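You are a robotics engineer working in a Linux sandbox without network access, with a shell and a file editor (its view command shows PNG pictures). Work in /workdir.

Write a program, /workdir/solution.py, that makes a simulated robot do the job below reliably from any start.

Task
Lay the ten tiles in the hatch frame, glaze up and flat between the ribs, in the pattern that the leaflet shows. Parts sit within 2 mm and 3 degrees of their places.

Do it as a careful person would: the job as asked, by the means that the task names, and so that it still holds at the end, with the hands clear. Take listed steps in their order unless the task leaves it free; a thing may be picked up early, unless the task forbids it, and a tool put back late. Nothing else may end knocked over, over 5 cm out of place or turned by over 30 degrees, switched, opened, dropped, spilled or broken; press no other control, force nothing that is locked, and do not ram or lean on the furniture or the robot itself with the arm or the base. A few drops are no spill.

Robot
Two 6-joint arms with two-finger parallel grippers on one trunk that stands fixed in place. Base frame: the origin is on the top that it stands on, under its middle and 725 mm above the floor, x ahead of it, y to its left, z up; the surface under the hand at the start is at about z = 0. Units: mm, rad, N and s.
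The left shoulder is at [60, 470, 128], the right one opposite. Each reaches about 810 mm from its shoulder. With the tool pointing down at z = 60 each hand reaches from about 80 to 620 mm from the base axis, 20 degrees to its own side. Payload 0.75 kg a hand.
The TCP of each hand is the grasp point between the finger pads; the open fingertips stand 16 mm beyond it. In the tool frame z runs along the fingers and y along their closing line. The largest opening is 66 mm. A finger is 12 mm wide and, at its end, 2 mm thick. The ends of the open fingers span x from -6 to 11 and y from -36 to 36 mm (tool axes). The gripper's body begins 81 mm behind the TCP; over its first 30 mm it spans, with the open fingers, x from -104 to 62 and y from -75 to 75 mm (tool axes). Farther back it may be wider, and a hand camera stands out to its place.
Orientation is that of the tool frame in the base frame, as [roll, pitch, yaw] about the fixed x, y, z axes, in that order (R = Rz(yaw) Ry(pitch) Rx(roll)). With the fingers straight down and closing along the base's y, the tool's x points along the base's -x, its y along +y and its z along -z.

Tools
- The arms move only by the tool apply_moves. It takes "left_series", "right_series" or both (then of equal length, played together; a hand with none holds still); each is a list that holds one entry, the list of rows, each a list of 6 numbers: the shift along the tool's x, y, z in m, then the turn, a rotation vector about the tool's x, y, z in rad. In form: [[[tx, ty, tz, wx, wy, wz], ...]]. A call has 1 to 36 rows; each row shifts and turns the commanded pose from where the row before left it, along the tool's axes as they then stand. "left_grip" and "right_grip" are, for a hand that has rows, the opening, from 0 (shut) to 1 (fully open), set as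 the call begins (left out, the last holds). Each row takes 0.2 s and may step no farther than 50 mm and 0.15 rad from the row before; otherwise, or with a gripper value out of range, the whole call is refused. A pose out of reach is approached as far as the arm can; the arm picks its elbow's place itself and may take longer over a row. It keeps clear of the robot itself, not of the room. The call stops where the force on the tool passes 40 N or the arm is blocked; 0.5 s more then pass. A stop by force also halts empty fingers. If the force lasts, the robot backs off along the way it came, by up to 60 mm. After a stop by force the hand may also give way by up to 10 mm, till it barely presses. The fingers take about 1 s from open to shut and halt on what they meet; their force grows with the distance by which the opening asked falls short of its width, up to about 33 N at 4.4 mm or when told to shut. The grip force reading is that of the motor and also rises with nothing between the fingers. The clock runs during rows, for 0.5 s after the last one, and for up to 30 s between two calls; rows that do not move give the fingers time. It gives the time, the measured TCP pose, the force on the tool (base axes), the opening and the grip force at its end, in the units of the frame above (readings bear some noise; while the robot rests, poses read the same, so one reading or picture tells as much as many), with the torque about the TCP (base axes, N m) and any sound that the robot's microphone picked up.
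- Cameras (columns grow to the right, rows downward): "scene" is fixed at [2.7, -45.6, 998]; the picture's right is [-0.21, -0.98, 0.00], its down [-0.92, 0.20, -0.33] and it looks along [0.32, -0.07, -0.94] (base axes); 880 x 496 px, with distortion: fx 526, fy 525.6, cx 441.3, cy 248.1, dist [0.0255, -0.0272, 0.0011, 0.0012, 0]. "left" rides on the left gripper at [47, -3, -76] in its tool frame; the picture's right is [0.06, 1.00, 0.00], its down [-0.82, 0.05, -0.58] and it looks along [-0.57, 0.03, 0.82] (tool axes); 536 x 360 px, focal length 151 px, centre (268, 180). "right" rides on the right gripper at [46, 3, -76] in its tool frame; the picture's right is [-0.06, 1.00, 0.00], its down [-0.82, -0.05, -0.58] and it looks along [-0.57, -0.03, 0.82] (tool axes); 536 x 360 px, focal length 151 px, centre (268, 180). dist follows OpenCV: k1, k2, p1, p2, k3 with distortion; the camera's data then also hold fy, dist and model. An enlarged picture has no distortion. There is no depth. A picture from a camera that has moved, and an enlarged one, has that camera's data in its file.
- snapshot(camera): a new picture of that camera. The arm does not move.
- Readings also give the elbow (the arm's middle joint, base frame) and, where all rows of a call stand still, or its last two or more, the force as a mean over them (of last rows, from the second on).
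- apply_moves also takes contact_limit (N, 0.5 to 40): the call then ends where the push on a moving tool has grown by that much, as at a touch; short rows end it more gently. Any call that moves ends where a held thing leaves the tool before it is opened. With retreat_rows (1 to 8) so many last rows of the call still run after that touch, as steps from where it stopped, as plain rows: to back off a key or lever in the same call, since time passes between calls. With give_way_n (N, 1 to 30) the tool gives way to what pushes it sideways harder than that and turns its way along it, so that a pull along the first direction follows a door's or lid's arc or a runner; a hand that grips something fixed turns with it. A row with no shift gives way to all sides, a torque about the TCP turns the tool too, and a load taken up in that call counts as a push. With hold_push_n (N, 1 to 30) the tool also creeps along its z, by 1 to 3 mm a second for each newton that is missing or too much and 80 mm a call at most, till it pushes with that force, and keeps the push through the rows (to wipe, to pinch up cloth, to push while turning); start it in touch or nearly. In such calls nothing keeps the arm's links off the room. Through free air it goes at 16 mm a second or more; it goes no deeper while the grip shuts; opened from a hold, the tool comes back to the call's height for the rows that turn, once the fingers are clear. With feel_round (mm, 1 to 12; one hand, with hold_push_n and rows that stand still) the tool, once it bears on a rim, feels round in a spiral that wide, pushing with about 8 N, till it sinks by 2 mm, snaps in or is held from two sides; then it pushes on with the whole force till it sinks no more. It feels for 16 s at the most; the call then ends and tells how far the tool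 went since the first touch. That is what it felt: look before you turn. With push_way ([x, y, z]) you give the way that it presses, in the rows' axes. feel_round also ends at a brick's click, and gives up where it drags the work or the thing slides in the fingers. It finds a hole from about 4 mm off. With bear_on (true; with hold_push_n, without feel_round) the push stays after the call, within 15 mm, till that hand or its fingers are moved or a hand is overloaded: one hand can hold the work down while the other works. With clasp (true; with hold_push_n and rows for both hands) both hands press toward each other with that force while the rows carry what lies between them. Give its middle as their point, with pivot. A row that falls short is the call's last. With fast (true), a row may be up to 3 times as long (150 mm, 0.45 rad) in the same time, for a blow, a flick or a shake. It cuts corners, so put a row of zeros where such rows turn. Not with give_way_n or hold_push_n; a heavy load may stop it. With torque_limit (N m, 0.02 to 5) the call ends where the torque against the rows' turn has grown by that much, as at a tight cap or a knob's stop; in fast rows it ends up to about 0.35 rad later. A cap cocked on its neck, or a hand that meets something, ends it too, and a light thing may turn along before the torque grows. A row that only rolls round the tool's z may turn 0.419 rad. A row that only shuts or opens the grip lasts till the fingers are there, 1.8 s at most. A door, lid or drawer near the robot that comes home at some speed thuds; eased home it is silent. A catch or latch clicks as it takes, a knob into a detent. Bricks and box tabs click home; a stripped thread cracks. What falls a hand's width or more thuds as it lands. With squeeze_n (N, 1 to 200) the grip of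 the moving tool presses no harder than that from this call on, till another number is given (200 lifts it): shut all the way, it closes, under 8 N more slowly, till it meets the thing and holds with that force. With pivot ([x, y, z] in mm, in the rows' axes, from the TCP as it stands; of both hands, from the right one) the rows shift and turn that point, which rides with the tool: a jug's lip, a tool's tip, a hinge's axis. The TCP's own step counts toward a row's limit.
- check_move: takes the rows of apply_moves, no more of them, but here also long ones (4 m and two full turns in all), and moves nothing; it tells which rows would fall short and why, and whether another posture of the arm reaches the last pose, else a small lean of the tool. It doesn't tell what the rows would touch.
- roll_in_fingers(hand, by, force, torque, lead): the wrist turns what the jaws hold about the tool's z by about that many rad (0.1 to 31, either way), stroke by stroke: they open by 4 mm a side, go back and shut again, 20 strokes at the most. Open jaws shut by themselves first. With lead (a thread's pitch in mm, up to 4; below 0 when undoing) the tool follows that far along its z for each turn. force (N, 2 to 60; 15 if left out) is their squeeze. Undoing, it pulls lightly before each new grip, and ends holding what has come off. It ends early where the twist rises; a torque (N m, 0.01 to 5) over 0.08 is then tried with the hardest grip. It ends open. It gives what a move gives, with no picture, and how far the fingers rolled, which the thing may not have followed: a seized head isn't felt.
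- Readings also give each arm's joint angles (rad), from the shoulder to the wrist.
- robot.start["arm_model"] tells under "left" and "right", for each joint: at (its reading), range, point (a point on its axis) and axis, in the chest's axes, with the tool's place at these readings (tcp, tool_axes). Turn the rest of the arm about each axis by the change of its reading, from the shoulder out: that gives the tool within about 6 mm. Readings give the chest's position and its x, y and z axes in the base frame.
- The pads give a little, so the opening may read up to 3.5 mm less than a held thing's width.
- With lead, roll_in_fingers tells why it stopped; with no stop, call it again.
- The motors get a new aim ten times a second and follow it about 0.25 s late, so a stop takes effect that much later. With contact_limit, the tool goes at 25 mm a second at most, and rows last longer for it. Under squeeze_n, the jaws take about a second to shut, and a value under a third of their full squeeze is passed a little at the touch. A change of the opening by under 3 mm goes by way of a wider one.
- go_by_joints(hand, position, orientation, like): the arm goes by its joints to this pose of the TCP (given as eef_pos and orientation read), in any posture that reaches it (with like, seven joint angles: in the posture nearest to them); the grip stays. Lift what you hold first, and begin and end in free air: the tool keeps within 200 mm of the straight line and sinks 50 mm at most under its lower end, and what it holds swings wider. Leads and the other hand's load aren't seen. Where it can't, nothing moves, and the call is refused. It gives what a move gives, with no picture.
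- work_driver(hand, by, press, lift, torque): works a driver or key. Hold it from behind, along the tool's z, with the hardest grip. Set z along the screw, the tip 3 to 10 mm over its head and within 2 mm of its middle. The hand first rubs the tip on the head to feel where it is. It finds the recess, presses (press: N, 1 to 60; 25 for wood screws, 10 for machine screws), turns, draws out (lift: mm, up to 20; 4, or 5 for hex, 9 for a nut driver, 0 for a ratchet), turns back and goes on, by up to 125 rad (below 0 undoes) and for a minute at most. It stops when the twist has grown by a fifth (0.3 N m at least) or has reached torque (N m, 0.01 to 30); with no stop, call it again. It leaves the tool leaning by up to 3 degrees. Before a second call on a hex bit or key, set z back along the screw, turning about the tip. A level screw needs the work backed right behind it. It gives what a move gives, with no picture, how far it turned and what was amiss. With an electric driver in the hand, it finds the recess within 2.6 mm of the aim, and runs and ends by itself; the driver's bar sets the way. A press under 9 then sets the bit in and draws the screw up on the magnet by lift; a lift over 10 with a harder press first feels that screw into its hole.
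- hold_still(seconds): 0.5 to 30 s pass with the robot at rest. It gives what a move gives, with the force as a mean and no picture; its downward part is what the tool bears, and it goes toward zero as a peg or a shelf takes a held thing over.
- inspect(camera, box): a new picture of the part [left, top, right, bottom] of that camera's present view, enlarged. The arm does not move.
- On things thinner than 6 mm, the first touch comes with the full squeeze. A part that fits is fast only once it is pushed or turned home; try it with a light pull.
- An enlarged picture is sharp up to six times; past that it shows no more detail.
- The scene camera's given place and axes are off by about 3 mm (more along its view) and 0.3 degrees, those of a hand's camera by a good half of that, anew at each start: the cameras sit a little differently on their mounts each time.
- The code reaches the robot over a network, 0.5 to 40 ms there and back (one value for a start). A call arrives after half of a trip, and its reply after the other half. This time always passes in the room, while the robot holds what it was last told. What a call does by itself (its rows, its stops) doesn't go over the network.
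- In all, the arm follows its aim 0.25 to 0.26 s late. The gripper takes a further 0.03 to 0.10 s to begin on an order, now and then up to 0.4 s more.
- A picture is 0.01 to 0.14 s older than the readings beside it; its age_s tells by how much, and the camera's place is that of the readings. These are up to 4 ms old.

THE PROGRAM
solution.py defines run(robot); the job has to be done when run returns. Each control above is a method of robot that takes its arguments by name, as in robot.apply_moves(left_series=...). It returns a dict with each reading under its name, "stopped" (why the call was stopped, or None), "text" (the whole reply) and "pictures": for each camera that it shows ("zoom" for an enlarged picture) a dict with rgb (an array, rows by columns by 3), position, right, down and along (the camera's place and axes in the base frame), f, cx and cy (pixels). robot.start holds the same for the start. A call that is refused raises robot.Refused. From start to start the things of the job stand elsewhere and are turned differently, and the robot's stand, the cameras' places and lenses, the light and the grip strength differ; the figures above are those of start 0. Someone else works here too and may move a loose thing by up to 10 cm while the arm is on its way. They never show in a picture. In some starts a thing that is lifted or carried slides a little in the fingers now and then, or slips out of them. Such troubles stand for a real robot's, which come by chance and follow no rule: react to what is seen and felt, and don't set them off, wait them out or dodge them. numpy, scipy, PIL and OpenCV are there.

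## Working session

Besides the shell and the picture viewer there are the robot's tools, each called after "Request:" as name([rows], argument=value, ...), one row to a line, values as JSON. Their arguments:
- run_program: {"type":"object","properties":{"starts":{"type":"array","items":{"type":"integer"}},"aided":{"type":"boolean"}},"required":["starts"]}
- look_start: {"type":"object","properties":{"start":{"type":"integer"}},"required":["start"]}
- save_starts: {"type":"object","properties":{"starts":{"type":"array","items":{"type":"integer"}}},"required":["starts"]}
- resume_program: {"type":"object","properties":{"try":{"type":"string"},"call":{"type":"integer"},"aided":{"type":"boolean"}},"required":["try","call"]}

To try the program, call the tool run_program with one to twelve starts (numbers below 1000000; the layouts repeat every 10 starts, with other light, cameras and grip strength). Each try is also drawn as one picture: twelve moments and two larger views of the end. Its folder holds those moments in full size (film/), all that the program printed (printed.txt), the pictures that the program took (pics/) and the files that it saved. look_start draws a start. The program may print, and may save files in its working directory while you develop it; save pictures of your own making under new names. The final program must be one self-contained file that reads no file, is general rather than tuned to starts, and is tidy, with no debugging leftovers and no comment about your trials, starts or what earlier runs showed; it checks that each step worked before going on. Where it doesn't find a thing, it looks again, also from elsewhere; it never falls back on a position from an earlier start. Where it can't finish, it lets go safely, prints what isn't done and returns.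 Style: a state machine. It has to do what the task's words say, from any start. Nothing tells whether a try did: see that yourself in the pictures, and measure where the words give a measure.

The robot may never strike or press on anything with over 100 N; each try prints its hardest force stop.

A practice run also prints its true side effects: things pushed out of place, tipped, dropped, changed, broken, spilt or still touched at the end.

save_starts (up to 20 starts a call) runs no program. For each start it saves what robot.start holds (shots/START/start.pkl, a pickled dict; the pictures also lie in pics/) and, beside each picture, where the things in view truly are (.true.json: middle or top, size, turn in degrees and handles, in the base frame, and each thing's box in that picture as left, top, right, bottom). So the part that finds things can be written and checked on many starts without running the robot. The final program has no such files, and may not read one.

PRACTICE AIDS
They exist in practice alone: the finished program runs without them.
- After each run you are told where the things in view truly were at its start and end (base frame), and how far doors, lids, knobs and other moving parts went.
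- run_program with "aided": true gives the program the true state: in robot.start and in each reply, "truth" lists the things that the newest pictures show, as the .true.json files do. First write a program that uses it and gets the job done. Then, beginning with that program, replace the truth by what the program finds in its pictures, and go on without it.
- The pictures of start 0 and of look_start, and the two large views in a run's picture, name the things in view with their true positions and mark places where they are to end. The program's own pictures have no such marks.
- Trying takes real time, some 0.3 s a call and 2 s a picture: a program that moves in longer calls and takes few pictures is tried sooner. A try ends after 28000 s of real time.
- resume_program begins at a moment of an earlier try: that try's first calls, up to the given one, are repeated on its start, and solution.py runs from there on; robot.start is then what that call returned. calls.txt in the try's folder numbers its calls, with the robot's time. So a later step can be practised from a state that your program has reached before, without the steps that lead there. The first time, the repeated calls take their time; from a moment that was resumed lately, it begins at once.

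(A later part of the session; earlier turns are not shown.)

```bash
cd /workdir && ls -la . src dev runs
```

```text
.:
total 80
drwxr-xr-x  9 agent agent  4096 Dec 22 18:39 .
drwxr-xr-x 22 root  root   4096 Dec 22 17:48 ..
drwxr-xr-x  2 agent agent  4096 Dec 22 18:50 dev
drwxr-xr-x  2 agent agent  4096 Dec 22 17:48 pics
drwxr-xr-x 14 agent agent  4096 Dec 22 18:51 runs
drwxr-xr-x 22 agent agent  4096 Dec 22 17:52 shots
-rw-r--r--  1 agent agent 38265 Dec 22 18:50 solution.py
drwxr-xr-x  2 agent agent  4096 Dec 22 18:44 src
drwxr-xr-x  3 agent agent  4096 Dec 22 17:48 start0
drwxr-xr-x  2 agent agent  4096 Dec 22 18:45 v

dev:
total 88
drwxr-xr-x 2 agent agent  4096 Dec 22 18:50 .
drwxr-xr-x 9 agent agent  4096 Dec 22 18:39 ..
-rw-r--r-- 1 agent agent  1177 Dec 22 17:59 an1.py
-rw-r--r-- 1 agent agent   705 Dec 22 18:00 an2.py
-rw-r--r-- 1 agent agent  1683 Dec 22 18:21 an3.py
-rw-r--r-- 1 agent agent   556 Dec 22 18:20 an4.py
-rw-r--r-- 1 agent agent  1904 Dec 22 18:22 an5.py
-rw-r--r-- 1 agent agent  1441 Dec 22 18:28 an6.py
-rw-r--r-- 1 agent agent  1449 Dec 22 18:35 an7.py
-rw-r--r-- 1 agent agent  2144 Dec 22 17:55 base.py
-rw-r--r-- 1 agent agent  1090 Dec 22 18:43 data.py
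-rw-r--r-- 1 agent agent  1810 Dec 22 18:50 exp_ctl.py
-rw-r--r-- 1 agent agent 11634 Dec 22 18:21 fit0.py
-rw-r--r-- 1 agent agent  1609 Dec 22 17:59 kin.py
-rw-r--r-- 1 agent agent  1025 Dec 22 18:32 leaf.py
-rw-r--r-- 1 agent agent  1366 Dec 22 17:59 plot.py
-rw-r--r-- 1 agent agent   696 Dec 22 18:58 t.py
-rw-r--r-- 1 agent agent  2318 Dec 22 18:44 t_cal.py
-rw-r--r-- 1 agent agent  1572 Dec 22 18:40 t_find.py
-rw-r--r-- 1 agent agent  1530 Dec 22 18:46 t_res.py

runs:
total 56
drwxr-xr-x 14 agent agent 4096 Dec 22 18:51 .
drwxr-xr-x  9 agent agent 4096 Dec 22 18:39 ..
drwxr-xr-x  4 agent agent 4096 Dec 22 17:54 002_start8
drwxr-xr-x  4 agent agent 4096 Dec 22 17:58 003_start0
drwxr-xr-x  4 agent agent 4096 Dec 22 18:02 004_start7
drwxr-xr-x  4 agent agent 4096 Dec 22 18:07 005_start7
drwxr-xr-x  4 agent agent 4096 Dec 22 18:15 006_start7
drwxr-xr-x  4 agent agent 4096 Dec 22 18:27 007_start12
drwxr-xr-x  4 agent agent 4096 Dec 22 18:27 007_start23
drwxr-xr-x  4 agent agent 4096 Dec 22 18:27 007_start36
drwxr-xr-x  4 agent agent 4096 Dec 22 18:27 007_start4
drwxr-xr-x  4 agent agent 4096 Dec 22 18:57 008_start12
drwxr-xr-x  4 agent agent 4096 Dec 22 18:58 008_start23
drwxr-xr-x  4 agent agent 4096 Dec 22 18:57 008_start4

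src:
total 56
drwxr-xr-x 2 agent agent  4096 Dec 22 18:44 .
drwxr-xr-x 9 agent agent  4096 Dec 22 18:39 ..
-rw-r--r-- 1 agent agent  5100 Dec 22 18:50 a_geom.py
-rw-r--r-- 1 agent agent  5727 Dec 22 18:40 b_find.py
-rw-r--r-- 1 agent agent 12580 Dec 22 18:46 c_fit.py
-rw-r--r-- 1 agent agent 13048 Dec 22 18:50 d_arm.py
```

```bash
cd /workdir && cat src/a_geom.py src/b_find.py
```

```text
"""Lays ten tiles in the hatch frame in the leaflet's pattern.

The scene camera tells roughly where things lie. Every grasp and every release is then aimed with
the hand's own camera, by fitting the known outlines of tile, frame and fingers to its pictures.
Units: mm, rad, s. Poses are 4 x 4 matrices; a twist is [shift, rotation vector].
"""
from collections import namedtuple

import cv2
import numpy as np
from scipy.ndimage import gaussian_filter1d
from scipy.spatial.transform import Rotation

# ---------------------------------------------------------------- the job

# Tile and frame axes: origin under the middle, x along the long side, z up.
# The frame's y points to its orange tab.
THICK = 10.0
SIZES = {"yellow": (49, 49), "blue": (49, 49), "black": (49, 23), "red": (49, 23),
         "teal": (101, 49), "cream": (101, 49)}
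FLOOR, RIDGE, RIM = 8.4, 12.0, 13.4
INNER = (103.1, 77.1)
OUTER = (109.0, 83.0)
RIBS = [((-52, -26), (-52, 78)), ((0, -78), (0, 78)), ((52, -78), (52, 26)),
        ((26, -78), (26, -26)), ((-52, 26), (104, 26)), ((-104, -26), (52, -26)),
        ((-52, 52), (0, 52))]

# The places, in the leaflet's order.
Slot = namedtuple("Slot", "colour x y yaw")
QUARTER = np.pi / 2
SLOTS = [Slot("yellow", 26, 0, 0), Slot("blue", -26, 0, 0),
         Slot("black", -26, 65, 0), Slot("red", -26, 39, 0),
         Slot("red", 39, -52, QUARTER), Slot("black", 13, -52, QUARTER),
         Slot("teal", 52, 52, 0), Slot("teal", -52, -52, 0),
         Slot("cream", -78, 26, QUARTER), Slot("cream", 78, -26, QUARTER)]


# ---------------------------------------------------------------- poses

def turn(vector):
    return Rotation.from_rotvec(vector).as_matrix()


def turn_of(matrix):
    return Rotation.from_matrix(matrix).as_rotvec()


def pose(position=(0, 0, 0), rotation=np.eye(3)):
    T = np.eye(4)
    T[:3, :3], T[:3, 3] = rotation, position
    return T


def flat(x, y, yaw, z=0.0):
    return pose((x, y, z), turn((0, 0, yaw)))


def raised(T, height):
    return pose((0, 0, height)) @ T


def inverse(T):
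    return pose(-T[:3, :3].T @ T[:3, 3], T[:3, :3].T)


def twist(x):
    return pose(x[:3], turn(x[3:]))


def twist_of(T):
    return np.r_[T[:3, 3], turn_of(T[:3, :3])]


def carry(T, points):
    return np.asarray(points, float) @ T[:3, :3].T + T[:3, 3]


def yaw_of(T):
    return np.arctan2(T[1, 0], T[0, 0])


def wrapped(angle):
    return (angle + np.pi) % (2 * np.pi) - np.pi


def level(T, z=0.0):
    return flat(*T[:2, 3], yaw_of(T), z)


def apart(A, B):
    """Distance of two poses, seen from above."""
    return np.linalg.norm(A[:2, 3] - B[:2, 3])


def slot_pose(slot):
    return flat(slot.x, slot.y, slot.yaw, FLOOR)


def corners(half, z=0.0):
    return np.array([[a * half[0], b * half[1], z] for a, b in ((-1, -1), (1, -1), (1, 1), (-1, 1))])


def outline(half, z=0.0):
    points = corners(half, z)
    return list(zip(points, np.roll(points, -1, 0)))


def along(segments, step, inset=0.0):
    """Evenly spaced points on line segments, with the segments' directions."""
    points, ways = [], []
    for a, b in segments:
        a, b = np.array(a, float), np.array(b, float)
        way = (b - a) / np.linalg.norm(b - a)
        a, b = a + inset * way, b - inset * way
        count = max(1, round(np.linalg.norm(b - a) / step))
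        points += [a + (b - a) * (k + 0.5) / count for k in range(count)]
        ways += [way] * count
    return np.array(points), np.array(ways)


# ---------------------------------------------------------------- pictures

class Picture:
    """A picture with its lens. `hidden` marks the pixels that the fingers cover."""

    def __init__(self, data):
        self.rgb = np.asarray(data["rgb"], np.float32)
        self.f = np.array([data["f"], data.get("fy", data["f"])])
        self.centre = np.array([data["cx"], data["cy"]]) - 0.5
        self.dist = data.get("dist")
        u, _, vt = np.linalg.svd(np.array([data["right"], data["down"], data["along"]]).T)
        self.place = pose(data["position"], u @ vt)
        self.hidden = np.zeros(self.rgb.shape[:2], bool)

    def project(self, T, points):
        """Pixels of the points of a thing whose pose in the camera's axes is T."""
        X = carry(T, points)
        u = np.clip(X[..., :2] / np.maximum(X[..., 2:], 1.0), -8, 8)
        if self.dist is not None:
            k1, k2, p1, p2, k3 = self.dist
            x, y = u[..., 0], u[..., 1]
            r2 = x * x + y * y
            held = np.minimum(r2, 1.5)
            gain = 1 + held * (k1 + held * (k2 + held * k3))
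            u = np.stack([x * gain + 2 * p1 * x * y + p2 * (r2 + 2 * x * x),
                          y * gain + 2 * p2 * x * y + p1 * (r2 + 2 * y * y)], -1)
        return u * self.f + self.centre

    def sample(self, pixels):
        """Colours at a 2-d array of pixels; NaN where nothing is seen."""
        image = np.where(self.hidden[..., None], np.float32(np.nan), self.rgb)
        return cv2.remap(image, pixels.astype(np.float32), None, cv2.INTER_LINEAR,
                         borderMode=cv2.BORDER_CONSTANT, borderValue=(np.nan,) * 3)


# ---------------------------------------------------------------- finding things roughly

TABLE = (60, 640, -700, 640)  # the part of the table that is searched: x from, to, y from, to
# Hue, its allowance and the range of saturation, of the log colour against the table's grey.
HUES = {"teal": (179, 25, 0.2, 9), "blue": (116, 28, 0.1, 9), "red": (-13, 15, 0.22, 9),
        "yellow": (-75, 20, 0.19, 9), "cream": (-75, 30, 0.06, 0.26), "orange": (-45, 14, 0.4, 9)}


class Plan:
    """A picture redrawn as a map of the table, seen from straight above."""

    def __init__(self, picture, camera, area=TABLE, step=2.0, height=8.0):
        self.origin, self.step = np.array([area[0], area[2]]), step
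        x, y = np.meshgrid(np.arange(area[0], area[1], step), np.arange(area[2], area[3], step))
        points = np.dstack([x, y, np.full_like(x, height)])
        rgb = picture.sample(picture.project(inverse(camera), points))
        self.seen = np.isfinite(rgb[..., 0]) & (carry(inverse(camera), points)[..., 2] > 20)
        self.log = np.log(np.nan_to_num(rgb) + 2)
        known = self.log[self.seen]
        if len(known):
            bright = known.mean(1)
            self.log -= np.median(known[bright >= np.percentile(bright, 35)], 0)
        smooth = cv2.GaussianBlur(self.log, (0, 0), 0.8)
        red, blue = smooth[..., 0] - smooth[..., 1], smooth[..., 2] - smooth[..., 1]
        self.hue, self.saturation = np.degrees(np.arctan2(blue, red)), np.hypot(red, blue)
        self.value = smooth.mean(2)

    def mask(self, colour):
        if colour == "black":
            return self.seen & (self.value < -0.55) & (self.saturation < 0.2)
        hue, allowance, low, high = HUES[colour]
        return (self.seen & (np.abs((self.hue - hue + 180) % 360 - 180) < allowance)
                & (self.saturation > low) & (self.saturation < high)
                & (self.value > (-0.05 if colour == "cream" else -1.2)))

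    def at(self, layer, points):
        cells = np.round((points[:, :2] - self.origin) / self.step).astype(int)
        cells = np.clip(cells, 0, np.array(layer.shape[1::-1]) - 1)
        return layer[cells[:, 1], cells[:, 0]]

    def patches(self, colour):
        """Pose, size and fullness of the rectangles round the patches of one colour."""
        mask = self.mask(colour).astype(np.uint8)
        brush = np.ones((int(5 / self.step) | 1,) * 2, np.uint8)
        if colour in ("blue", "yellow"):
            mask = cv2.morphologyEx(mask, cv2.MORPH_CLOSE, brush, iterations=2)
        mask = cv2.morphologyEx(mask, cv2.MORPH_OPEN, brush)
        for contour in cv2.findContours(mask, cv2.RETR_EXTERNAL, cv2.CHAIN_APPROX_SIMPLE)[0]:
            centre, size, angle = cv2.minAreaRect(contour)
            if min(size) * self.step > 6:
                yaw = np.radians(angle + (90 if size[0] < size[1] else 0))
                yield (flat(*(self.origin + self.step * np.array(centre)), yaw),
                       self.step * (np.sort(size)[::-1] + 1),
                       cv2.contourArea(contour) / (size[0] * size[1]))

    def tiles(self, colour, slack=1.0):
        """Poses of the tiles of one colour that are seen whole, the likeliest first."""
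        size, found = np.array(SIZES[colour]), []
        for place, extent, fullness in self.patches(colour):
            misfit = np.abs(extent - size - 2) / (5 + 0.09 * size) / slack
            if misfit.max() > 1 or fullness < 0.68:
                continue
            ring = carry(place, along(outline(extent / 2 + 7), 5)[0])
            light = self.at(self.seen, ring) & (self.at(self.value, ring) > -0.5)
            if light.mean() > (0.8 if colour == "black" else 0.5):
                found.append((misfit.sum() + 4 * (2 - fullness - light.mean()), place))
        return [place for _, place in sorted(found, key=lambda entry: entry[0])]

    def frame(self):
        """The frame's pose, from its orange tab and the straight edges that go with it."""
        field = edge_field(self.log, ~self.seen, 0.7)
        points, ways = along(frame_lines(), 8)
        shifts = np.mgrid[-15:16:3, -15:16:3].reshape(2, -1).T
        best, best_score = None, 0.3
        for tab, extent, _ in self.patches("orange"):
            if not 20 < extent[0] < 70 or extent[1] > 35:
                continue
            for yaw in np.radians(np.arange(0, 360, 2)):
                if abs(np.cos(yaw - yaw_of(tab))) < 0.8:
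                    continue
                place = flat(*tab[:2, 3], yaw) @ pose((0, -OUTER[1] - 9, 0))
                spots = (carry(place, points)[:, :2] + shifts[:, None]).reshape(-1, 2)
                twice = 2 * (yaw + np.arctan2(ways[:, 1], ways[:, 0]))
                scores = -(self.at(field, spots).reshape(len(shifts), -1, 2)
                           * np.c_[np.cos(twice), np.sin(twice)]).sum(2).mean(1)
                if scores.max() > best_score:
                    best, best_score = pose((*shifts[scores.argmax()], 0)) @ place, scores.max()
        self.score = best_score
        return best


def frame_lines():
    ribs = [((*a, RIDGE - 1.5), (*b, RIDGE - 1.5)) for a, b in RIBS]
    return ribs + outline(np.add(INNER, OUTER) / 2, RIM - 1)


def edge_field(log, hidden, blur):
    """For each pixel, the doubled direction across its edge, of length 0 (none) to 1 (clear)."""
    smooth = cv2.GaussianBlur(log, (0, 0), blur)
    gx, gy = cv2.Sobel(smooth, cv2.CV_32F, 1, 0) / 8, cv2.Sobel(smooth, cv2.CV_32F, 0, 1) / 8
    xx, yy, xy = (gx * gx).mean(2), (gy * gy).mean(2), (gx * gy).mean(2)
    field = np.dstack([xx - yy, 2 * xy]) / (xx + yy + 0.012 ** 2)[..., None]
    field[cv2.dilate(hidden.astype(np.uint8), np.ones((5, 5))) > 0] = 0
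    return cv2.GaussianBlur(field, (0, 0), 1.2)
```

```bash
cd /workdir && cat src/c_fit.py
```

```text
# ---------------------------------------------------------------- fitting outlines to pictures

# Points on a thing's edges, the edges' ways, their outward sides, weights and a detector.
Edges = namedtuple("Edges", "points ways sides weights detect")
# The pose in the camera's axes, its covariance, and how many points were seen and agree.
Fit = namedtuple("Fit", "pose spread seen agree")
STRIDE = 0.5  # px between the samples across an edge
UP = np.array([0.0, 0.0, 1.0])


def spread_of(shift, height, tilt, yaw):
    return np.diag(np.array([shift, shift, height, tilt, tilt, yaw], float) ** 2)


def slope_of(profiles):
    return gaussian_filter1d(profiles, 1.5, axis=1, order=1, truncate=3) / STRIDE


def brightening(profiles, _):
    """Responds where the picture gets brighter outward."""
    response = slope_of(np.log(profiles.mean(2) + 30)) / 0.07
    return response, 1.0


def any_step(profiles, _):
    return np.abs(slope_of(np.log(profiles.mean(2) + 30))) / 0.07, 1.0


def light_line(profiles, scales):
    """Responds to the light crest of a rib."""
    log = np.log(profiles.mean(2) + 30)
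    widths = np.maximum(1.1, 0.6 * scales) / STRIDE
    return np.array([-gaussian_filter1d(row, width, order=2, truncate=3) * width ** 2 / 0.02
                     for row, width in zip(log, widths)]), 1.0


def glaze_end(glaze):
    """A detector for steps that have the colour `glaze` inside and not outside."""
    tint = glaze - glaze.mean()

    def detect(profiles, scales):
        value = profiles.mean(2)
        off_tint = np.linalg.norm(profiles - value[..., None] - tint, axis=2)
        alike = np.exp(-(off_tint / (6 + 0.45 * np.linalg.norm(tint))) ** 2
                       - ((value - glaze.mean()) / 45) ** 2)
        gate = np.zeros_like(alike)
        for k, scale in enumerate(scales):
            near, far = (int(round(v)) for v in np.array([0.3, 1.8]) * max(scale, 1.6) / STRIDE)
            window = np.r_[np.zeros(near + 1), np.ones(far - near) / (far - near)]
            gate[k] = np.convolve(np.nan_to_num(alike[k]), np.r_[-window[:0:-1], window], "same")
        return np.linalg.norm(slope_of(profiles), axis=2) / 10, np.clip(2 * gate, 0, 1)
    return detect


def cross_edges(picture, T, edges, reach):
    """Looks across each edge point. Gives the pixel shift per twist, and the candidates:
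    for each its point's number, its offset in px and its strength."""
    at = picture.project(T, edges.points)
    tangent = picture.project(T, edges.points + 2.2 * edges.ways) - at
    normal = np.c_[-tangent[:, 1], tangent[:, 0]] / np.linalg.norm(tangent, axis=1)[:, None]
    scales = ((picture.project(T, edges.points + edges.sides) - at) * normal).sum(1)
    normal *= np.where(scales < 0, -1, 1)[:, None]
    steps = np.arange(-reach - 14, reach + 14.1, STRIDE)
    pixels = (at[:, None, None] + steps[:, None, None] * normal[:, None, None]
              + np.linspace(-1, 1, 7)[:, None] * tangent[:, None, None])
    profiles = picture.sample(pixels.reshape(len(at), -1, 2)).reshape(len(at), -1, 7, 3).mean(2)
    response, gate = edges.detect(profiles, np.clip(np.abs(scales), 0.3, 5))
    strength = np.nan_to_num(np.maximum(response, 0) / (1 + np.abs(response)) * gate)
    a, b, c = response[:, :-2], response[:, 1:-1], response[:, 2:]
    i, k = np.nonzero((b > a) & (b >= c) & (strength[:, 1:-1] > 0.15) & (np.abs(steps[1:-1]) <= reach))
    offsets = steps[k + 1] + STRIDE * 0.5 * (a - c)[i, k] / (a - 2 * b + c)[i, k]
    X = carry(T, edges.points)
    pull = np.c_[normal, -(normal * X[:, :2]).sum(1) / X[:, 2]] * picture.f[0] / X[:, 2:] @ T[:3, :3]
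    seen = np.isfinite(response[:, len(steps) // 2])
    return np.c_[pull, np.cross(edges.points, pull)], i, offsets, strength[i, k + 1], seen


def fit_outline(picture, start, spread, edges_at, reaches):
    """The pose near `start` (covariance `spread`) at which the most edge points agree with the
    picture. edges_at(T) lists the edges to be seen at the pose T."""
    root, T, rng = np.linalg.cholesky(spread), start, np.random.default_rng(0)
    for reach in reaches:
        rows, offsets, weights, owners, seen = [], [], [], [], 0
        for edges in edges_at(T):
            if len(edges.points):
                J, i, offset, strength, visible = cross_edges(picture, T, edges, reach)
                rows.append(J[i] @ root)
                offsets.append(offset)
                weights.append(strength * edges.weights[i])
                owners.append(i + 10000 * len(rows))
                seen += visible.sum()
        if sum(map(len, rows)) < 6:
            return Fit(start, spread, seen, 0)
        A, d, w, owners = map(np.concatenate, (rows, offsets, weights, owners))
        prior = np.linalg.solve(root, twist_of(inverse(T) @ start))
        d = d - A @ prior

        def score(X, width):
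            return np.exp(-0.5 * ((X @ A.T - d) / width) ** 2) @ w - 0.4 * (X ** 2).sum(1)

        picks = rng.choice(len(d), (1500 if reach > 4 else 50, 7), p=w ** 3 / (w ** 3).sum())
        B = A[picks].transpose(0, 2, 1)
        X = np.linalg.solve(B @ A[picks] + 0.25 * np.eye(6), B @ d[picks][..., None])[..., 0]
        X = np.vstack([-prior, X[np.argsort(-score(X, 1.2))[:25]]])
        for width in (1.5, 1.2, 1.0, 0.8, 0.8, 0.8):
            trust = w * np.exp(-0.5 * ((X @ A.T - d) / width) ** 2) / 0.4 ** 2
            H = (A.T * trust[:, None]) @ A + np.eye(6)
            X = np.linalg.solve(H, ((trust * d) @ A)[..., None])[..., 0]
        best = score(X, 0.8).argmax()
        T = T @ twist(root @ (X[best] + prior))
    agree = len(set(owners[np.abs(A @ X[best] - d) < 1.2]))
    # Neighbouring points share their errors, so they count for a fraction each.
    information = (H[best] - np.eye(6)) / 6 + np.eye(6)
    return Fit(T, root @ np.linalg.inv(information) @ root.T, seen, agree)


def box_points(colour, margin=0.0):
    half = np.array(SIZES[colour]) / 2 + margin
    return np.vstack([corners(half), corners(half, THICK)])


def cover(picture, outlines):
    """A mask of the convex hulls round some sets of pixels."""
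    mask = np.zeros(picture.hidden.shape, np.uint8)
    for pixels in outlines:
        cv2.fillConvexPoly(mask, cv2.convexHull(np.round(pixels).astype(np.int32)), 1)
    return mask > 0


def glaze_of(picture, T, colour):
    """The colour that the picture shows on a tile at the pose T; None if too little is seen."""
    half = np.array(SIZES[colour]) / 2 - 2.5
    x, y = np.meshgrid(np.linspace(-half[0], half[0], 24), np.linspace(-half[1], half[1], 14))
    rgb = picture.sample(picture.project(T, np.dstack([x, y, 0 * x + THICK]))).reshape(-1, 3)
    rgb = rgb[np.isfinite(rgb[:, 0])]
    return np.median(rgb, 0) if len(rgb) > 25 else None


def tile_edges(colour, eye, glaze, near_too=True):
    """The outline of a tile's glaze as seen from `eye`: its rounded top edge on the far sides,
    the foot of the glaze on the near ones."""
    points, ways = along(outline(np.array(SIZES[colour]) / 2, THICK), 4.5, inset=2)
    sides = np.cross(ways, UP)
    slant = ((points - eye) * sides).sum(1) / (eye[2] - THICK)
    far = slant > 0
    tangent = (sides + slant[:, None] * UP) / np.hypot(1, slant)[:, None]
    points = np.where(far[:, None], points + ROUNDING * (tangent - sides - UP), points - GLAZE * UP)
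    keep = far | near_too | (slant > -0.04)
    return Edges(points[keep], ways[keep], sides[keep], np.where(slant > -0.04, 1, 0.15)[keep],
                 glaze_end(glaze))


ROUNDING, GLAZE = 0.8, 7.0


def fit_tile(picture, colour, start, spread, reaches=(12, 4, 3)):
    def edges_at(T):
        glaze = glaze_of(picture, T, colour)
        return [] if glaze is None else [tile_edges(colour, inverse(T)[:3, 3], glaze)]
    return fit_outline(picture, start, spread, edges_at, reaches)


def frame_edges(picture, T, laid=(), loose=()):
    """Ribs, rim and the tiles `laid`, given as (colour, pose in the frame). The `loose` tiles
    only hide what lies behind them."""
    eye = inverse(T)[:3, 3]
    covered = cover(picture, [picture.project(T @ place, box_points(colour, 1.2))
                              for colour, place in (*laid, *loose)])

    def clear(points, ways, weights, detect):
        u = np.round(picture.project(T, points)).astype(int)
        keep = ((u >= 0) & (u < covered.shape[::-1])).all(1) & (weights > 0)
        keep[keep] = ~covered[u[keep, 1], u[keep, 0]]
        return Edges(points[keep], ways[keep], np.cross(ways[keep], UP), weights[keep], detect)

    points, ways = along([((*a, CREST), (*b, CREST)) for a, b in RIBS], 6.5)
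    between_crossings = np.abs((points * ways).sum(1) % 26 - 13) < 9
    groups = [clear(points, ways, 1.0 * between_crossings, light_line)]
    for half, z, detect in ((INNER, WALL, brightening), (OUTER, RIM, any_step)):
        points, ways = along(outline(half, z), 6.5, inset=4)
        slant = ((points - eye) * np.cross(ways, UP)).sum(1) / (eye[2] - z)
        weights = np.where(slant > 0.1, 0.7, 0.4) if half is INNER else 0.4 * (slant > 0)
        groups.append(clear(points, ways, weights, detect))
    for colour, place in laid:
        glaze = glaze_of(picture, T @ place, colour)
        if glaze is not None:
            e, R = tile_edges(colour, inverse(T @ place)[:3, 3], glaze, near_too=False), place[:3, :3].T
            groups.append(Edges(carry(place, e.points), e.ways @ R, e.sides @ R, 0.3 * e.weights, e.detect))
    return groups


def fit_frame(picture, start, spread, laid=(), loose=(), reaches=(14, 5, 3)):
    return fit_outline(picture, start, spread, lambda T: frame_edges(picture, T, laid, loose), reaches)


CREST, WALL = 11.0, 11.7


def sweep_frame(picture, start, spread, seed):
    """Searches widely for the pose at which the frame's lines run along edges of the picture."""
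    field = edge_field(np.log(picture.rgb + 10), picture.hidden, 1.0)
    points, ways = along(frame_lines(), 9)
    rng, mean = np.random.default_rng(seed), np.zeros(6)
    for blur, count in zip((14, 11, 8, 6, 5, 4, 3, 2, 1.5), (5000, *[1200] * 8)):
        draws = rng.multivariate_normal(mean, spread, count)
        R = (start[:3, :3] @ turn(draws[:, 3:])).transpose(0, 2, 1)
        X, E = points @ R + carry(start, draws[:, :3])[:, None], ways @ R
        u = X[..., :2] / np.maximum(X[..., 2:], 1.0)
        t = E[..., :2] - u * E[..., 2:]
        g = cv2.remap(cv2.GaussianBlur(field, (0, 0), blur),
                      (u * picture.f + picture.centre).astype(np.float32), None, cv2.INTER_LINEAR)
        scores = -((g[..., 0] * (t[..., 0] ** 2 - t[..., 1] ** 2) + g[..., 1] * 2 * t[..., 0] * t[..., 1])
                   / (t ** 2).sum(-1)).sum(1)
        best = draws[np.argsort(-scores)[:40]]
        mean = best[:6].mean(0)
        spread = 1.2 * (best - mean).T @ (best - mean) / len(best)
    return start @ twist(mean)


# ---------------------------------------------------------------- the fingers in the picture

# A hand's axes: origin between the fingertips, x to the camera's side, y along the closing line,
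# z up the fingers.
HAND = pose((2.3, 0, 16), np.diag([1.0, -1.0, -1.0]))  # in the tool's axes


def finger_line(gap, side):
    """A finger's outline in the hand's axes: knuckle, back, tip, inner edge and root."""
    points = np.array([[21, 55, 60], [21, 20, 57], [13, 20, 40], [5, 1.8, 0], [5, 0, 0],
                       [-5, 0, 0], [-23.5, 5.5, 50], [-60, 0, 80], [-60, 300, 80], [5, 300, 70]])
    return (points + [0, gap / 2, 0]) * [1, side, 1]


def hide_fingers(picture, mount, gap):
    mask = np.zeros(picture.hidden.shape, np.uint8)
    for side in (-1, 1):
        pixels = picture.project(inverse(mount), finger_line(gap, side))
        cv2.fillPoly(mask, [np.round(pixels).astype(np.int32)], 1)
    picture.hidden = cv2.dilate(mask, np.ones((5, 5))) > 0


def fit_fingers(picture, mount, gap):
    """The hand's pose in the camera's axes, from the outline of its fingertips."""
    groups = []
    for side in (-1, 1):
        back, outer, a, b, inner = finger_line(gap, side)[2:7]
        for segment, step, weight in (((outer + 0.4 * (back - outer), outer), 3, 0.5), ((a, b), 1.5, 1),
                                      ((b, b + 0.5 * (inner - b)), 3, 0.5)):
            points, ways = along([segment], step, inset=2)
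            sides = side * np.cross(ways, points - mount[:3, 3])
            sides /= np.linalg.norm(sides, axis=1)[:, None]
            groups.append(Edges(points, ways, sides, np.full(len(points), weight), brightening))
    return fit_outline(picture, inverse(mount), spread_of(3, 3, 0.003, 0.003), lambda T: groups, (45, 8, 3))
```

```bash
cd /workdir && cat src/d_arm.py; cat dev/exp_ctl.py; cat dev/data.py
```

```text
# ---------------------------------------------------------------- the arms

JOINTS = [0, 1, 3, 4, 5, 6]  # of the seven angles that are read, these move
OPEN = 66.0
WRIST = (0, 0, 216)  # in the hand's axes
REACH = 601.0  # of the wrist from the shoulder, with the elbow still a little bent
CLOSE_VIEW = [103, 0, 433, 222]  # the part of a hand's picture that shows the work
TIP_VIEW = [198, 110, 338, 204]


class Chain:
    """An arm's geometry as the robot gives it, from the joints to the hand."""

    def __init__(self, start, name):
        model, chest = start["arm_model"][name], np.array(start["chest position"], float)
        self.at = np.array(model["at"])[JOINTS]
        self.points = np.array(model["point"])[JOINTS] + chest
        self.axes = np.array(model["axis"], float)[JOINTS]
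        self.axes /= np.linalg.norm(self.axes, axis=1)[:, None]
        self.limits = np.array(model["range"])[JOINTS]
        u, _, vt = np.linalg.svd(np.array(model["tool_axes"]).T)
        self.hand = pose(np.array(model["tcp"]) + chest, u @ vt) @ HAND

    def forward(self, q):
        """The hand's pose, and where each joint's axis lies and points."""
        T, points, axes = np.eye(4), [], []
        for point, axis, R in zip(self.points, self.axes, turn(self.axes * (q - self.at)[:, None])):
            points.append(carry(T, point))
            axes.append(T[:3, :3] @ axis)
            T = T @ pose(point - R @ point, R)
        return T @ self.hand, np.array(points), np.array(axes)

    def jacobian(self, q, point=None):
        """Shift of a point that rides with the hand, and the hand's turn, for each joint."""
        T, points, axes = self.forward(q)
        point = T[:3, 3] if point is None else point
        return T, np.vstack([np.cross(axes, point - points).T, axes.T])

    def solve(self, target, q):
        """The joint angles near q for a pose of the hand; None if there are none."""
        weights = np.array([1, 1, 1, 300, 300, 300])
        for _ in range(40):
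            T, J = self.jacobian(q)
            error = weights * np.r_[target[:3, 3] - T[:3, 3], turn_of(target[:3, :3] @ T[:3, :3].T)]
            if np.abs(error).max() < 0.005:
                return q
            J *= weights[:, None]
            step = np.linalg.solve(J.T @ J + 4 * np.eye(6), J.T @ error)
            q = q + step * min(1, 0.5 / np.abs(step).max())
        return None

    def posture(self, target, q):
        """Joint angles for any pose of the hand that points about downward, or None."""
        def bearing(T):
            return np.arctan2(*(T[:2, 3] - self.points[0, :2])[::-1])

        if np.linalg.norm(carry(target, WRIST) - self.points[1]) > REACH:
            return None
        now, q = self.forward(q)[0], q.copy()
        swing = wrapped(bearing(target) - bearing(now))
        q[0] += np.sign(self.axes[0, 2]) * swing
        q[5] += np.sign(self.axes[5, 2]) * (yaw_of(target) - yaw_of(now) - swing)
        q = self.solve(target, q)
        return None if q is None else wrapped(q)

    def load(self, q):
        """A measure of the torque that the arm's weight puts on each joint."""
        T, points, axes = self.forward(q)
        masses = [((points[1] + points[2]) / 2, 2), ((points[2] + points[4]) / 2, 3),
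                  (0.65 * points[4] + 0.35 * T[:3, 3], 6)]
        return np.array([sum(np.cross(UP, at - points[j]) @ axes[j] for at, reach in masses if j < reach)
                         for j in range(6)]) / 1000


class Calibration:
    """How the true joint angles differ from those read: an offset each and a bend under load.
    A Kalman filter learns both from the things that the hand's camera sees on the table."""

    def __init__(self, chain):
        self.chain = chain
        self.state = np.zeros(12)
        self.spread = np.diag(np.r_[0.02, 0.02, 0.03, 0.04, 0.05, 0.04, 0, 0.02, 0.04, 0.05, 0.05, 0] ** 2)

    def true(self, q):
        return q + self.state[:6] + self.state[6:] * self.chain.load(q)

    def read(self, true):
        q = true - self.state[:6]
        for _ in range(2):
            q = q + true - self.true(q)
        return q

    def hand(self, q):
        return self.chain.forward(self.true(q))[0]

    def effect(self, q, place):
        """How a thing seen at `place` seems to move, in its own axes, with each state."""
        J = np.kron(np.eye(2), place[:3, :3].T) @ self.chain.jacobian(self.true(q), place[:3, 3])[1]
        return np.hstack([J, J * self.chain.load(q)])

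    def doubt(self, q, place):
        J = self.effect(q, place)
        return J @ self.spread @ J.T + spread_of(1.0, 0.8, 0.008, 0.008)

    def learn(self, q, in_hand, place, spread):
        """A thing that lies at `place` was seen at `in_hand`, both together within `spread`."""
        self.spread = self.spread + np.diag(np.r_[np.full(6, 0.001), np.zeros(6)] ** 2)
        before, noise = self.state, spread + spread_of(0.7, 0.5, 0.005, 0.005)
        for _ in range(2):
            seen = self.hand(q) @ in_hand
            J = self.effect(q, seen)
            error = twist_of(inverse(seen) @ place) + J @ (self.state - before)
            S = J @ self.spread @ J.T + noise
            S = S + noise * max(0, error @ np.linalg.solve(S, error) / 8 - 1)
            gain = self.spread @ J.T @ np.linalg.inv(S)
            self.state = before + gain @ error
        self.spread = self.spread - gain @ J @ self.spread


class Halted(Exception):
    """The robot ended a move early."""


class Arm:
    """Moves one hand to poses in the base frame, and takes its pictures.

    The joints stick: each trails its command by a band of friction. A move therefore aims that
    far past its end and then relaxes to the middle of the band, where the joint stays put."""

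    BAND = np.radians([0.17, 1.1, 0.58, 0.14, 0.14, 0.14])

    def __init__(self, robot, name):
        self.robot, self.name = robot, name
        self.chain = Chain(robot.start, name)
        self.calibration = Calibration(self.chain)
        self.shoulder = pose(self.chain.points[1])
        self.note(robot.start)
        self.command = self.chain.forward(self.q)[0]
        self.trim = np.zeros(6)
        self.mount = inverse(self.command) @ Picture(robot.start["pictures"][name]).place

    def note(self, reply):
        tool = pose(reply[self.name + "_eef_pos"],
                    Rotation.from_euler("xyz", reply[self.name + "_orientation"]).as_matrix())
        rough = np.array(reply[self.name + "_joint angles"])[JOINTS]
        exact = self.chain.solve(tool @ HAND, rough)
        self.q = rough if exact is None else exact
        self.gap = reply[self.name + "_finger_gap"]

    def hand(self):
        return self.calibration.hand(self.q)

    def camera(self):
        return self.hand() @ self.mount

    def look(self, box=CLOSE_VIEW):
        if box is None:
            picture = Picture(self.robot.snapshot(camera=self.name)["pictures"][self.name])
        else:
            picture = Picture(self.robot.inspect(camera=self.name, box=box)["pictures"]["zoom"])
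        hide_fingers(picture, self.mount, self.gap)
        return picture

    def find_fingers(self):
        """Measures where the camera truly sits, from the open fingertips in its picture."""
        picture = self.look(TIP_VIEW)
        picture.hidden[:] = False
        fit = fit_fingers(picture, self.mount, OPEN)
        if fit.agree < max(24, 0.88 * fit.seen):
            return False
        self.mount = inverse(fit.pose)
        return True

    def joints(self, target, margin=0.03):
        """The readings at which the hand is at `target`, or None if it can't get there."""
        true = self.chain.posture(target, self.calibration.true(self.q))
        if true is None:
            return None
        q = self.calibration.read(true)
        inside = (q > self.chain.limits[:, 0] + margin) & (q < self.chain.limits[:, 1] - margin)
        return q if inside.all() else None

    def rest(self, q):
        """The command under which the joints stay at q."""
        return q + self.trim - np.radians([0, 1.05, -0.7, 0, 0, 0]) * self.chain.load(q)

    def play(self, poses, opening=None):
        """Commands the hand, as the readings know it, through some poses."""
        rows = []
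        for target in poses:
            step = twist_of(inverse(self.command @ inverse(HAND)) @ target @ inverse(HAND))
            count = int(max(np.linalg.norm(step[:3]) / 49, np.linalg.norm(step[3:]) / 0.148)) + 1
            for k in range(count):
                shift = turn(-step[3:] * k / count) @ step[:3] / count
                rows.append([*map(float, shift / 1000), *map(float, step[3:] / count)])
            self.command = target
        grip = {} if opening is None else {self.name + "_grip": float(np.clip(opening / OPEN, 0, 1))}
        for part in np.array_split(np.array(rows), (len(rows) + 35) // 36):
            reply = self.robot.apply_moves(**{self.name + "_series": [part.tolist()]}, **grip)
            self.note(reply)
            if reply["stopped"]:
                self.trim = np.zeros(6)
                self.command = self.chain.forward(self.rest(self.q))[0]
                raise Halted(reply["stopped"])

    def grip(self, opening):
        self.play([self.command] * (2 + int(abs(opening - self.gap) / 12)), opening)

    def drive(self, q, speed=170.0, opening=None):
        """One move to the readings q, in a straight line that keeps off the arm's own base."""
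        change = q - self.q
        lead = self.BAND * np.clip(change / np.radians(0.02), -1, 1)
        ends = [self.chain.forward(k)[0] for k in (self.q, q)]
        length = np.linalg.norm(ends[1][:3, 3] - ends[0][:3, 3])
        count = int(max(length / speed, np.abs(change).max() / 0.55) * 1.25 / 0.2) + 1
        least = min(250, *(apart(end, self.shoulder) for end in ends))
        poses = []
        for share in np.sin(np.arange(1, count + 1) / count * np.pi / 2) ** 1.5:
            between = self.q + share * change
            position = ends[0][:3, 3] + share * (ends[1][:3, 3] - ends[0][:3, 3])
            outward = position[:2] - self.shoulder[:2, 3]
            position[:2] += outward * max(0, least / np.linalg.norm(outward) - 1)
            aim = self.chain.forward(self.rest(between) + lead)[0]
            aim[:3, 3] += position - self.chain.forward(between)[0][:3, 3]
            poses.append(aim)
        self.play(poses + [poses[-1], self.chain.forward(self.rest(q))[0]], opening)
        miss = np.clip(q - self.q, -self.BAND, self.BAND)
        self.trim = np.clip(self.trim + 0.6 * miss, -0.03, 0.03)

    def go(self, target, speed=170.0, opening=None):
        q = self.joints(target)
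        if q is None:
            raise Halted("out of reach")
        self.drive(q, speed, opening)

    def error(self, target):
        hand = self.hand()
        return np.r_[target[:3, 3] - hand[:3, 3], turn_of(target[:3, :3] @ hand[:3, :3].T)]

    def settle(self, target, shift, height, tilt=0.015, yaw=0.005, tries=8):
        """Corrects till the hand is within the given bounds of `target`. The wrist has the least
        friction, so it does all that it can; the big joints move only where they must."""
        bounds = np.array([shift, shift, height, tilt, tilt, yaw])
        for _ in range(tries):
            error = self.error(target) / bounds
            if np.abs(error).max() < 1:
                return True
            J = self.chain.jacobian(self.calibration.true(self.q))[1] / bounds[:, None]
            weights = np.array([5, 5, 2, 1, 1, 5])
            for big in ([], [0], [1], [2], [0, 1], [0, 2], [1, 2], [0, 1, 2]):
                moving, change = big + [3, 4, 5], np.zeros(6)
                change[moving] = np.linalg.lstsq(weights[:, None] * J[:, moving], weights * error, None)[0]
                if np.abs(error - J @ change).max() < 0.8:
                    break
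            self.drive(self.q + np.clip(change, -0.1, 0.1), 40)
        return np.abs(self.error(target) / bounds).max() < 1

    def rise(self, height, opening=None):
        """Lifts the fingertips to a height, drawing in where the arm is too short for that."""
        hand = self.hand()
        if hand[2, 3] < height - 5:
            self.go(self.within_reach(raised(hand, height - hand[2, 3])), 120, opening)

    def within_reach(self, target):
        target = target.copy()
        wrist = carry(target, WRIST) - self.shoulder[:3, 3]
        allowed = np.sqrt((REACH - 3) ** 2 - wrist[2] ** 2)
        target[:2, 3] -= wrist[:2] * max(0, 1 - allowed / np.linalg.norm(wrist[:2]))
        return target

    def travel(self, target, opening=None):
        """Goes to `target` over everything that lies on the table."""
        unsure = 2.5 * np.sqrt(self.calibration.doubt(self.q, flat(*target[:2, 3], 0))[2, 2])
        clear = TRAVEL + unsure
        if apart(self.hand(), target) > 25:
            self.rise(clear)
        self.go(self.within_reach(raised(target, max(0, clear - target[2, 3]))), opening=opening)


TRAVEL = 45.0  # height of the fingertips on the way

import pickle
np.set_printoptions(precision=2, suppress=True, linewidth=200)
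LOG=[]
_drive=Arm.drive
def drive(self,q,*a,**k):
    q0=self.q.copy(); tr=self.trim.copy(); _drive(self,q,*a,**k); LOG.append((TAG[0],q0,q,self.q.copy(),tr,self.chain.forward(q)[0],self.chain.forward(self.q)[0]))
Arm.drive=drive; TAG=['']
def run(robot):
    rng=np.random.default_rng(int(robot.start['left_eef_pos'][0]*10))
    try:
        L=Arm(robot,'left'); a=Arm(robot,'right'); print(L.find_fingers(),a.find_fingers())
        L.travel(flat(300,520,np.pi,220))
        r=robot.check_move(right_series=[[[0,0,0.01,0,0,0]]]); print({k:v for k,v in r.items() if k!='pictures'})
        r=robot.check_move(right_series=[[[-0.6,0,0.01,0,0,0]]]); print({k:v for k,v in r.items() if k!='pictures'})
        for k in range(14):
            rad=[160,300,400,500,560,590,450][k%7]; az=rng.uniform(.7,1.1) if rad>350 else rng.uniform(0,.8)
            T=flat(60+rad*np.cos(az),-470+rad*np.sin(az),az+np.pi+rng.uniform(-1,1)*(1 if rad<200 else 2.8),50)
            try:
                TAG[0]='travel'; a.go(a.within_reach(raised(T,35))); e0=a.error(raised(T,35))
                TAG[0]='down'; a.go(T,60); e1=a.error(T)
                TAG[0]='settle'; n=len(LOG); ok=a.settle(T,.3,.7); n1=len(LOG)-n; e2=a.error(T)
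                T=raised(T,-9); TAG[0]='down2'; a.go(T,30); e3=a.error(T)
                TAG[0]='settle'; n=len(LOG); ok2=a.settle(T,.3,.7); n2=len(LOG)-n; e4=a.error(T)
                a.note(robot.hold_still(seconds=3)); e5=a.error(T)
                print(rad,'travel',e0[:3],'down',e1[:3],ok,n1,'down2',e3[:3],ok2,n2,e4[:3],'creep',(e5-e4)[:3],'trim',np.degrees(a.trim))
                TAG[0]='up'; a.rise(85)
            except Halted as e: print(rad,'HALT',e)
    finally: pickle.dump(LOG,open('log.pkl','wb'))
import cv2,json,pickle,glob,numpy as np,sys,os,types
def load(parts=None):
    m=types.ModuleType('sol')
    for f in sorted(glob.glob('/workdir/src/[a-y]_*.py')):
        exec(compile(open(f).read(),f,'exec'),m.__dict__)
    return m
def truth(s):
    T={}
    for f in glob.glob(f'/workdir/shots/{s%10}/pics/*.true.json')+glob.glob(f'/workdir/shots/{s%10+10}/pics/*.true.json'):
        for t in json.load(open(f))['things']: T[t['name'],tuple(np.round(np.array(t['centre'])/10))]=t
    return list(T.values())
def start(s): return pickle.load(open(f'/workdir/shots/{s}/start.pkl','rb'))
def log(run): return pickle.load(open(f'/workdir/runs/{run}/log.pkl','rb'))
def show(S,pic,groups_or_pts,T,im=None,col=(0,0,255),gamma=1):
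    if im is None: im=(255*(pic.rgb[...,::-1]/255.)**gamma).astype(np.uint8).copy()
    for u in pic.project(T,groups_or_pts):
        if np.abs(u).max()<3000: cv2.circle(im,tuple(int(round(v*16)) for v in u),14,col,-1,cv2.LINE_AA,4)
    return im
def toolpose(S,r,h): return S.pose(r[h+'_eef_pos'],S.Rotation.from_euler('xyz',r[h+'_orientation']).as_matrix())
```

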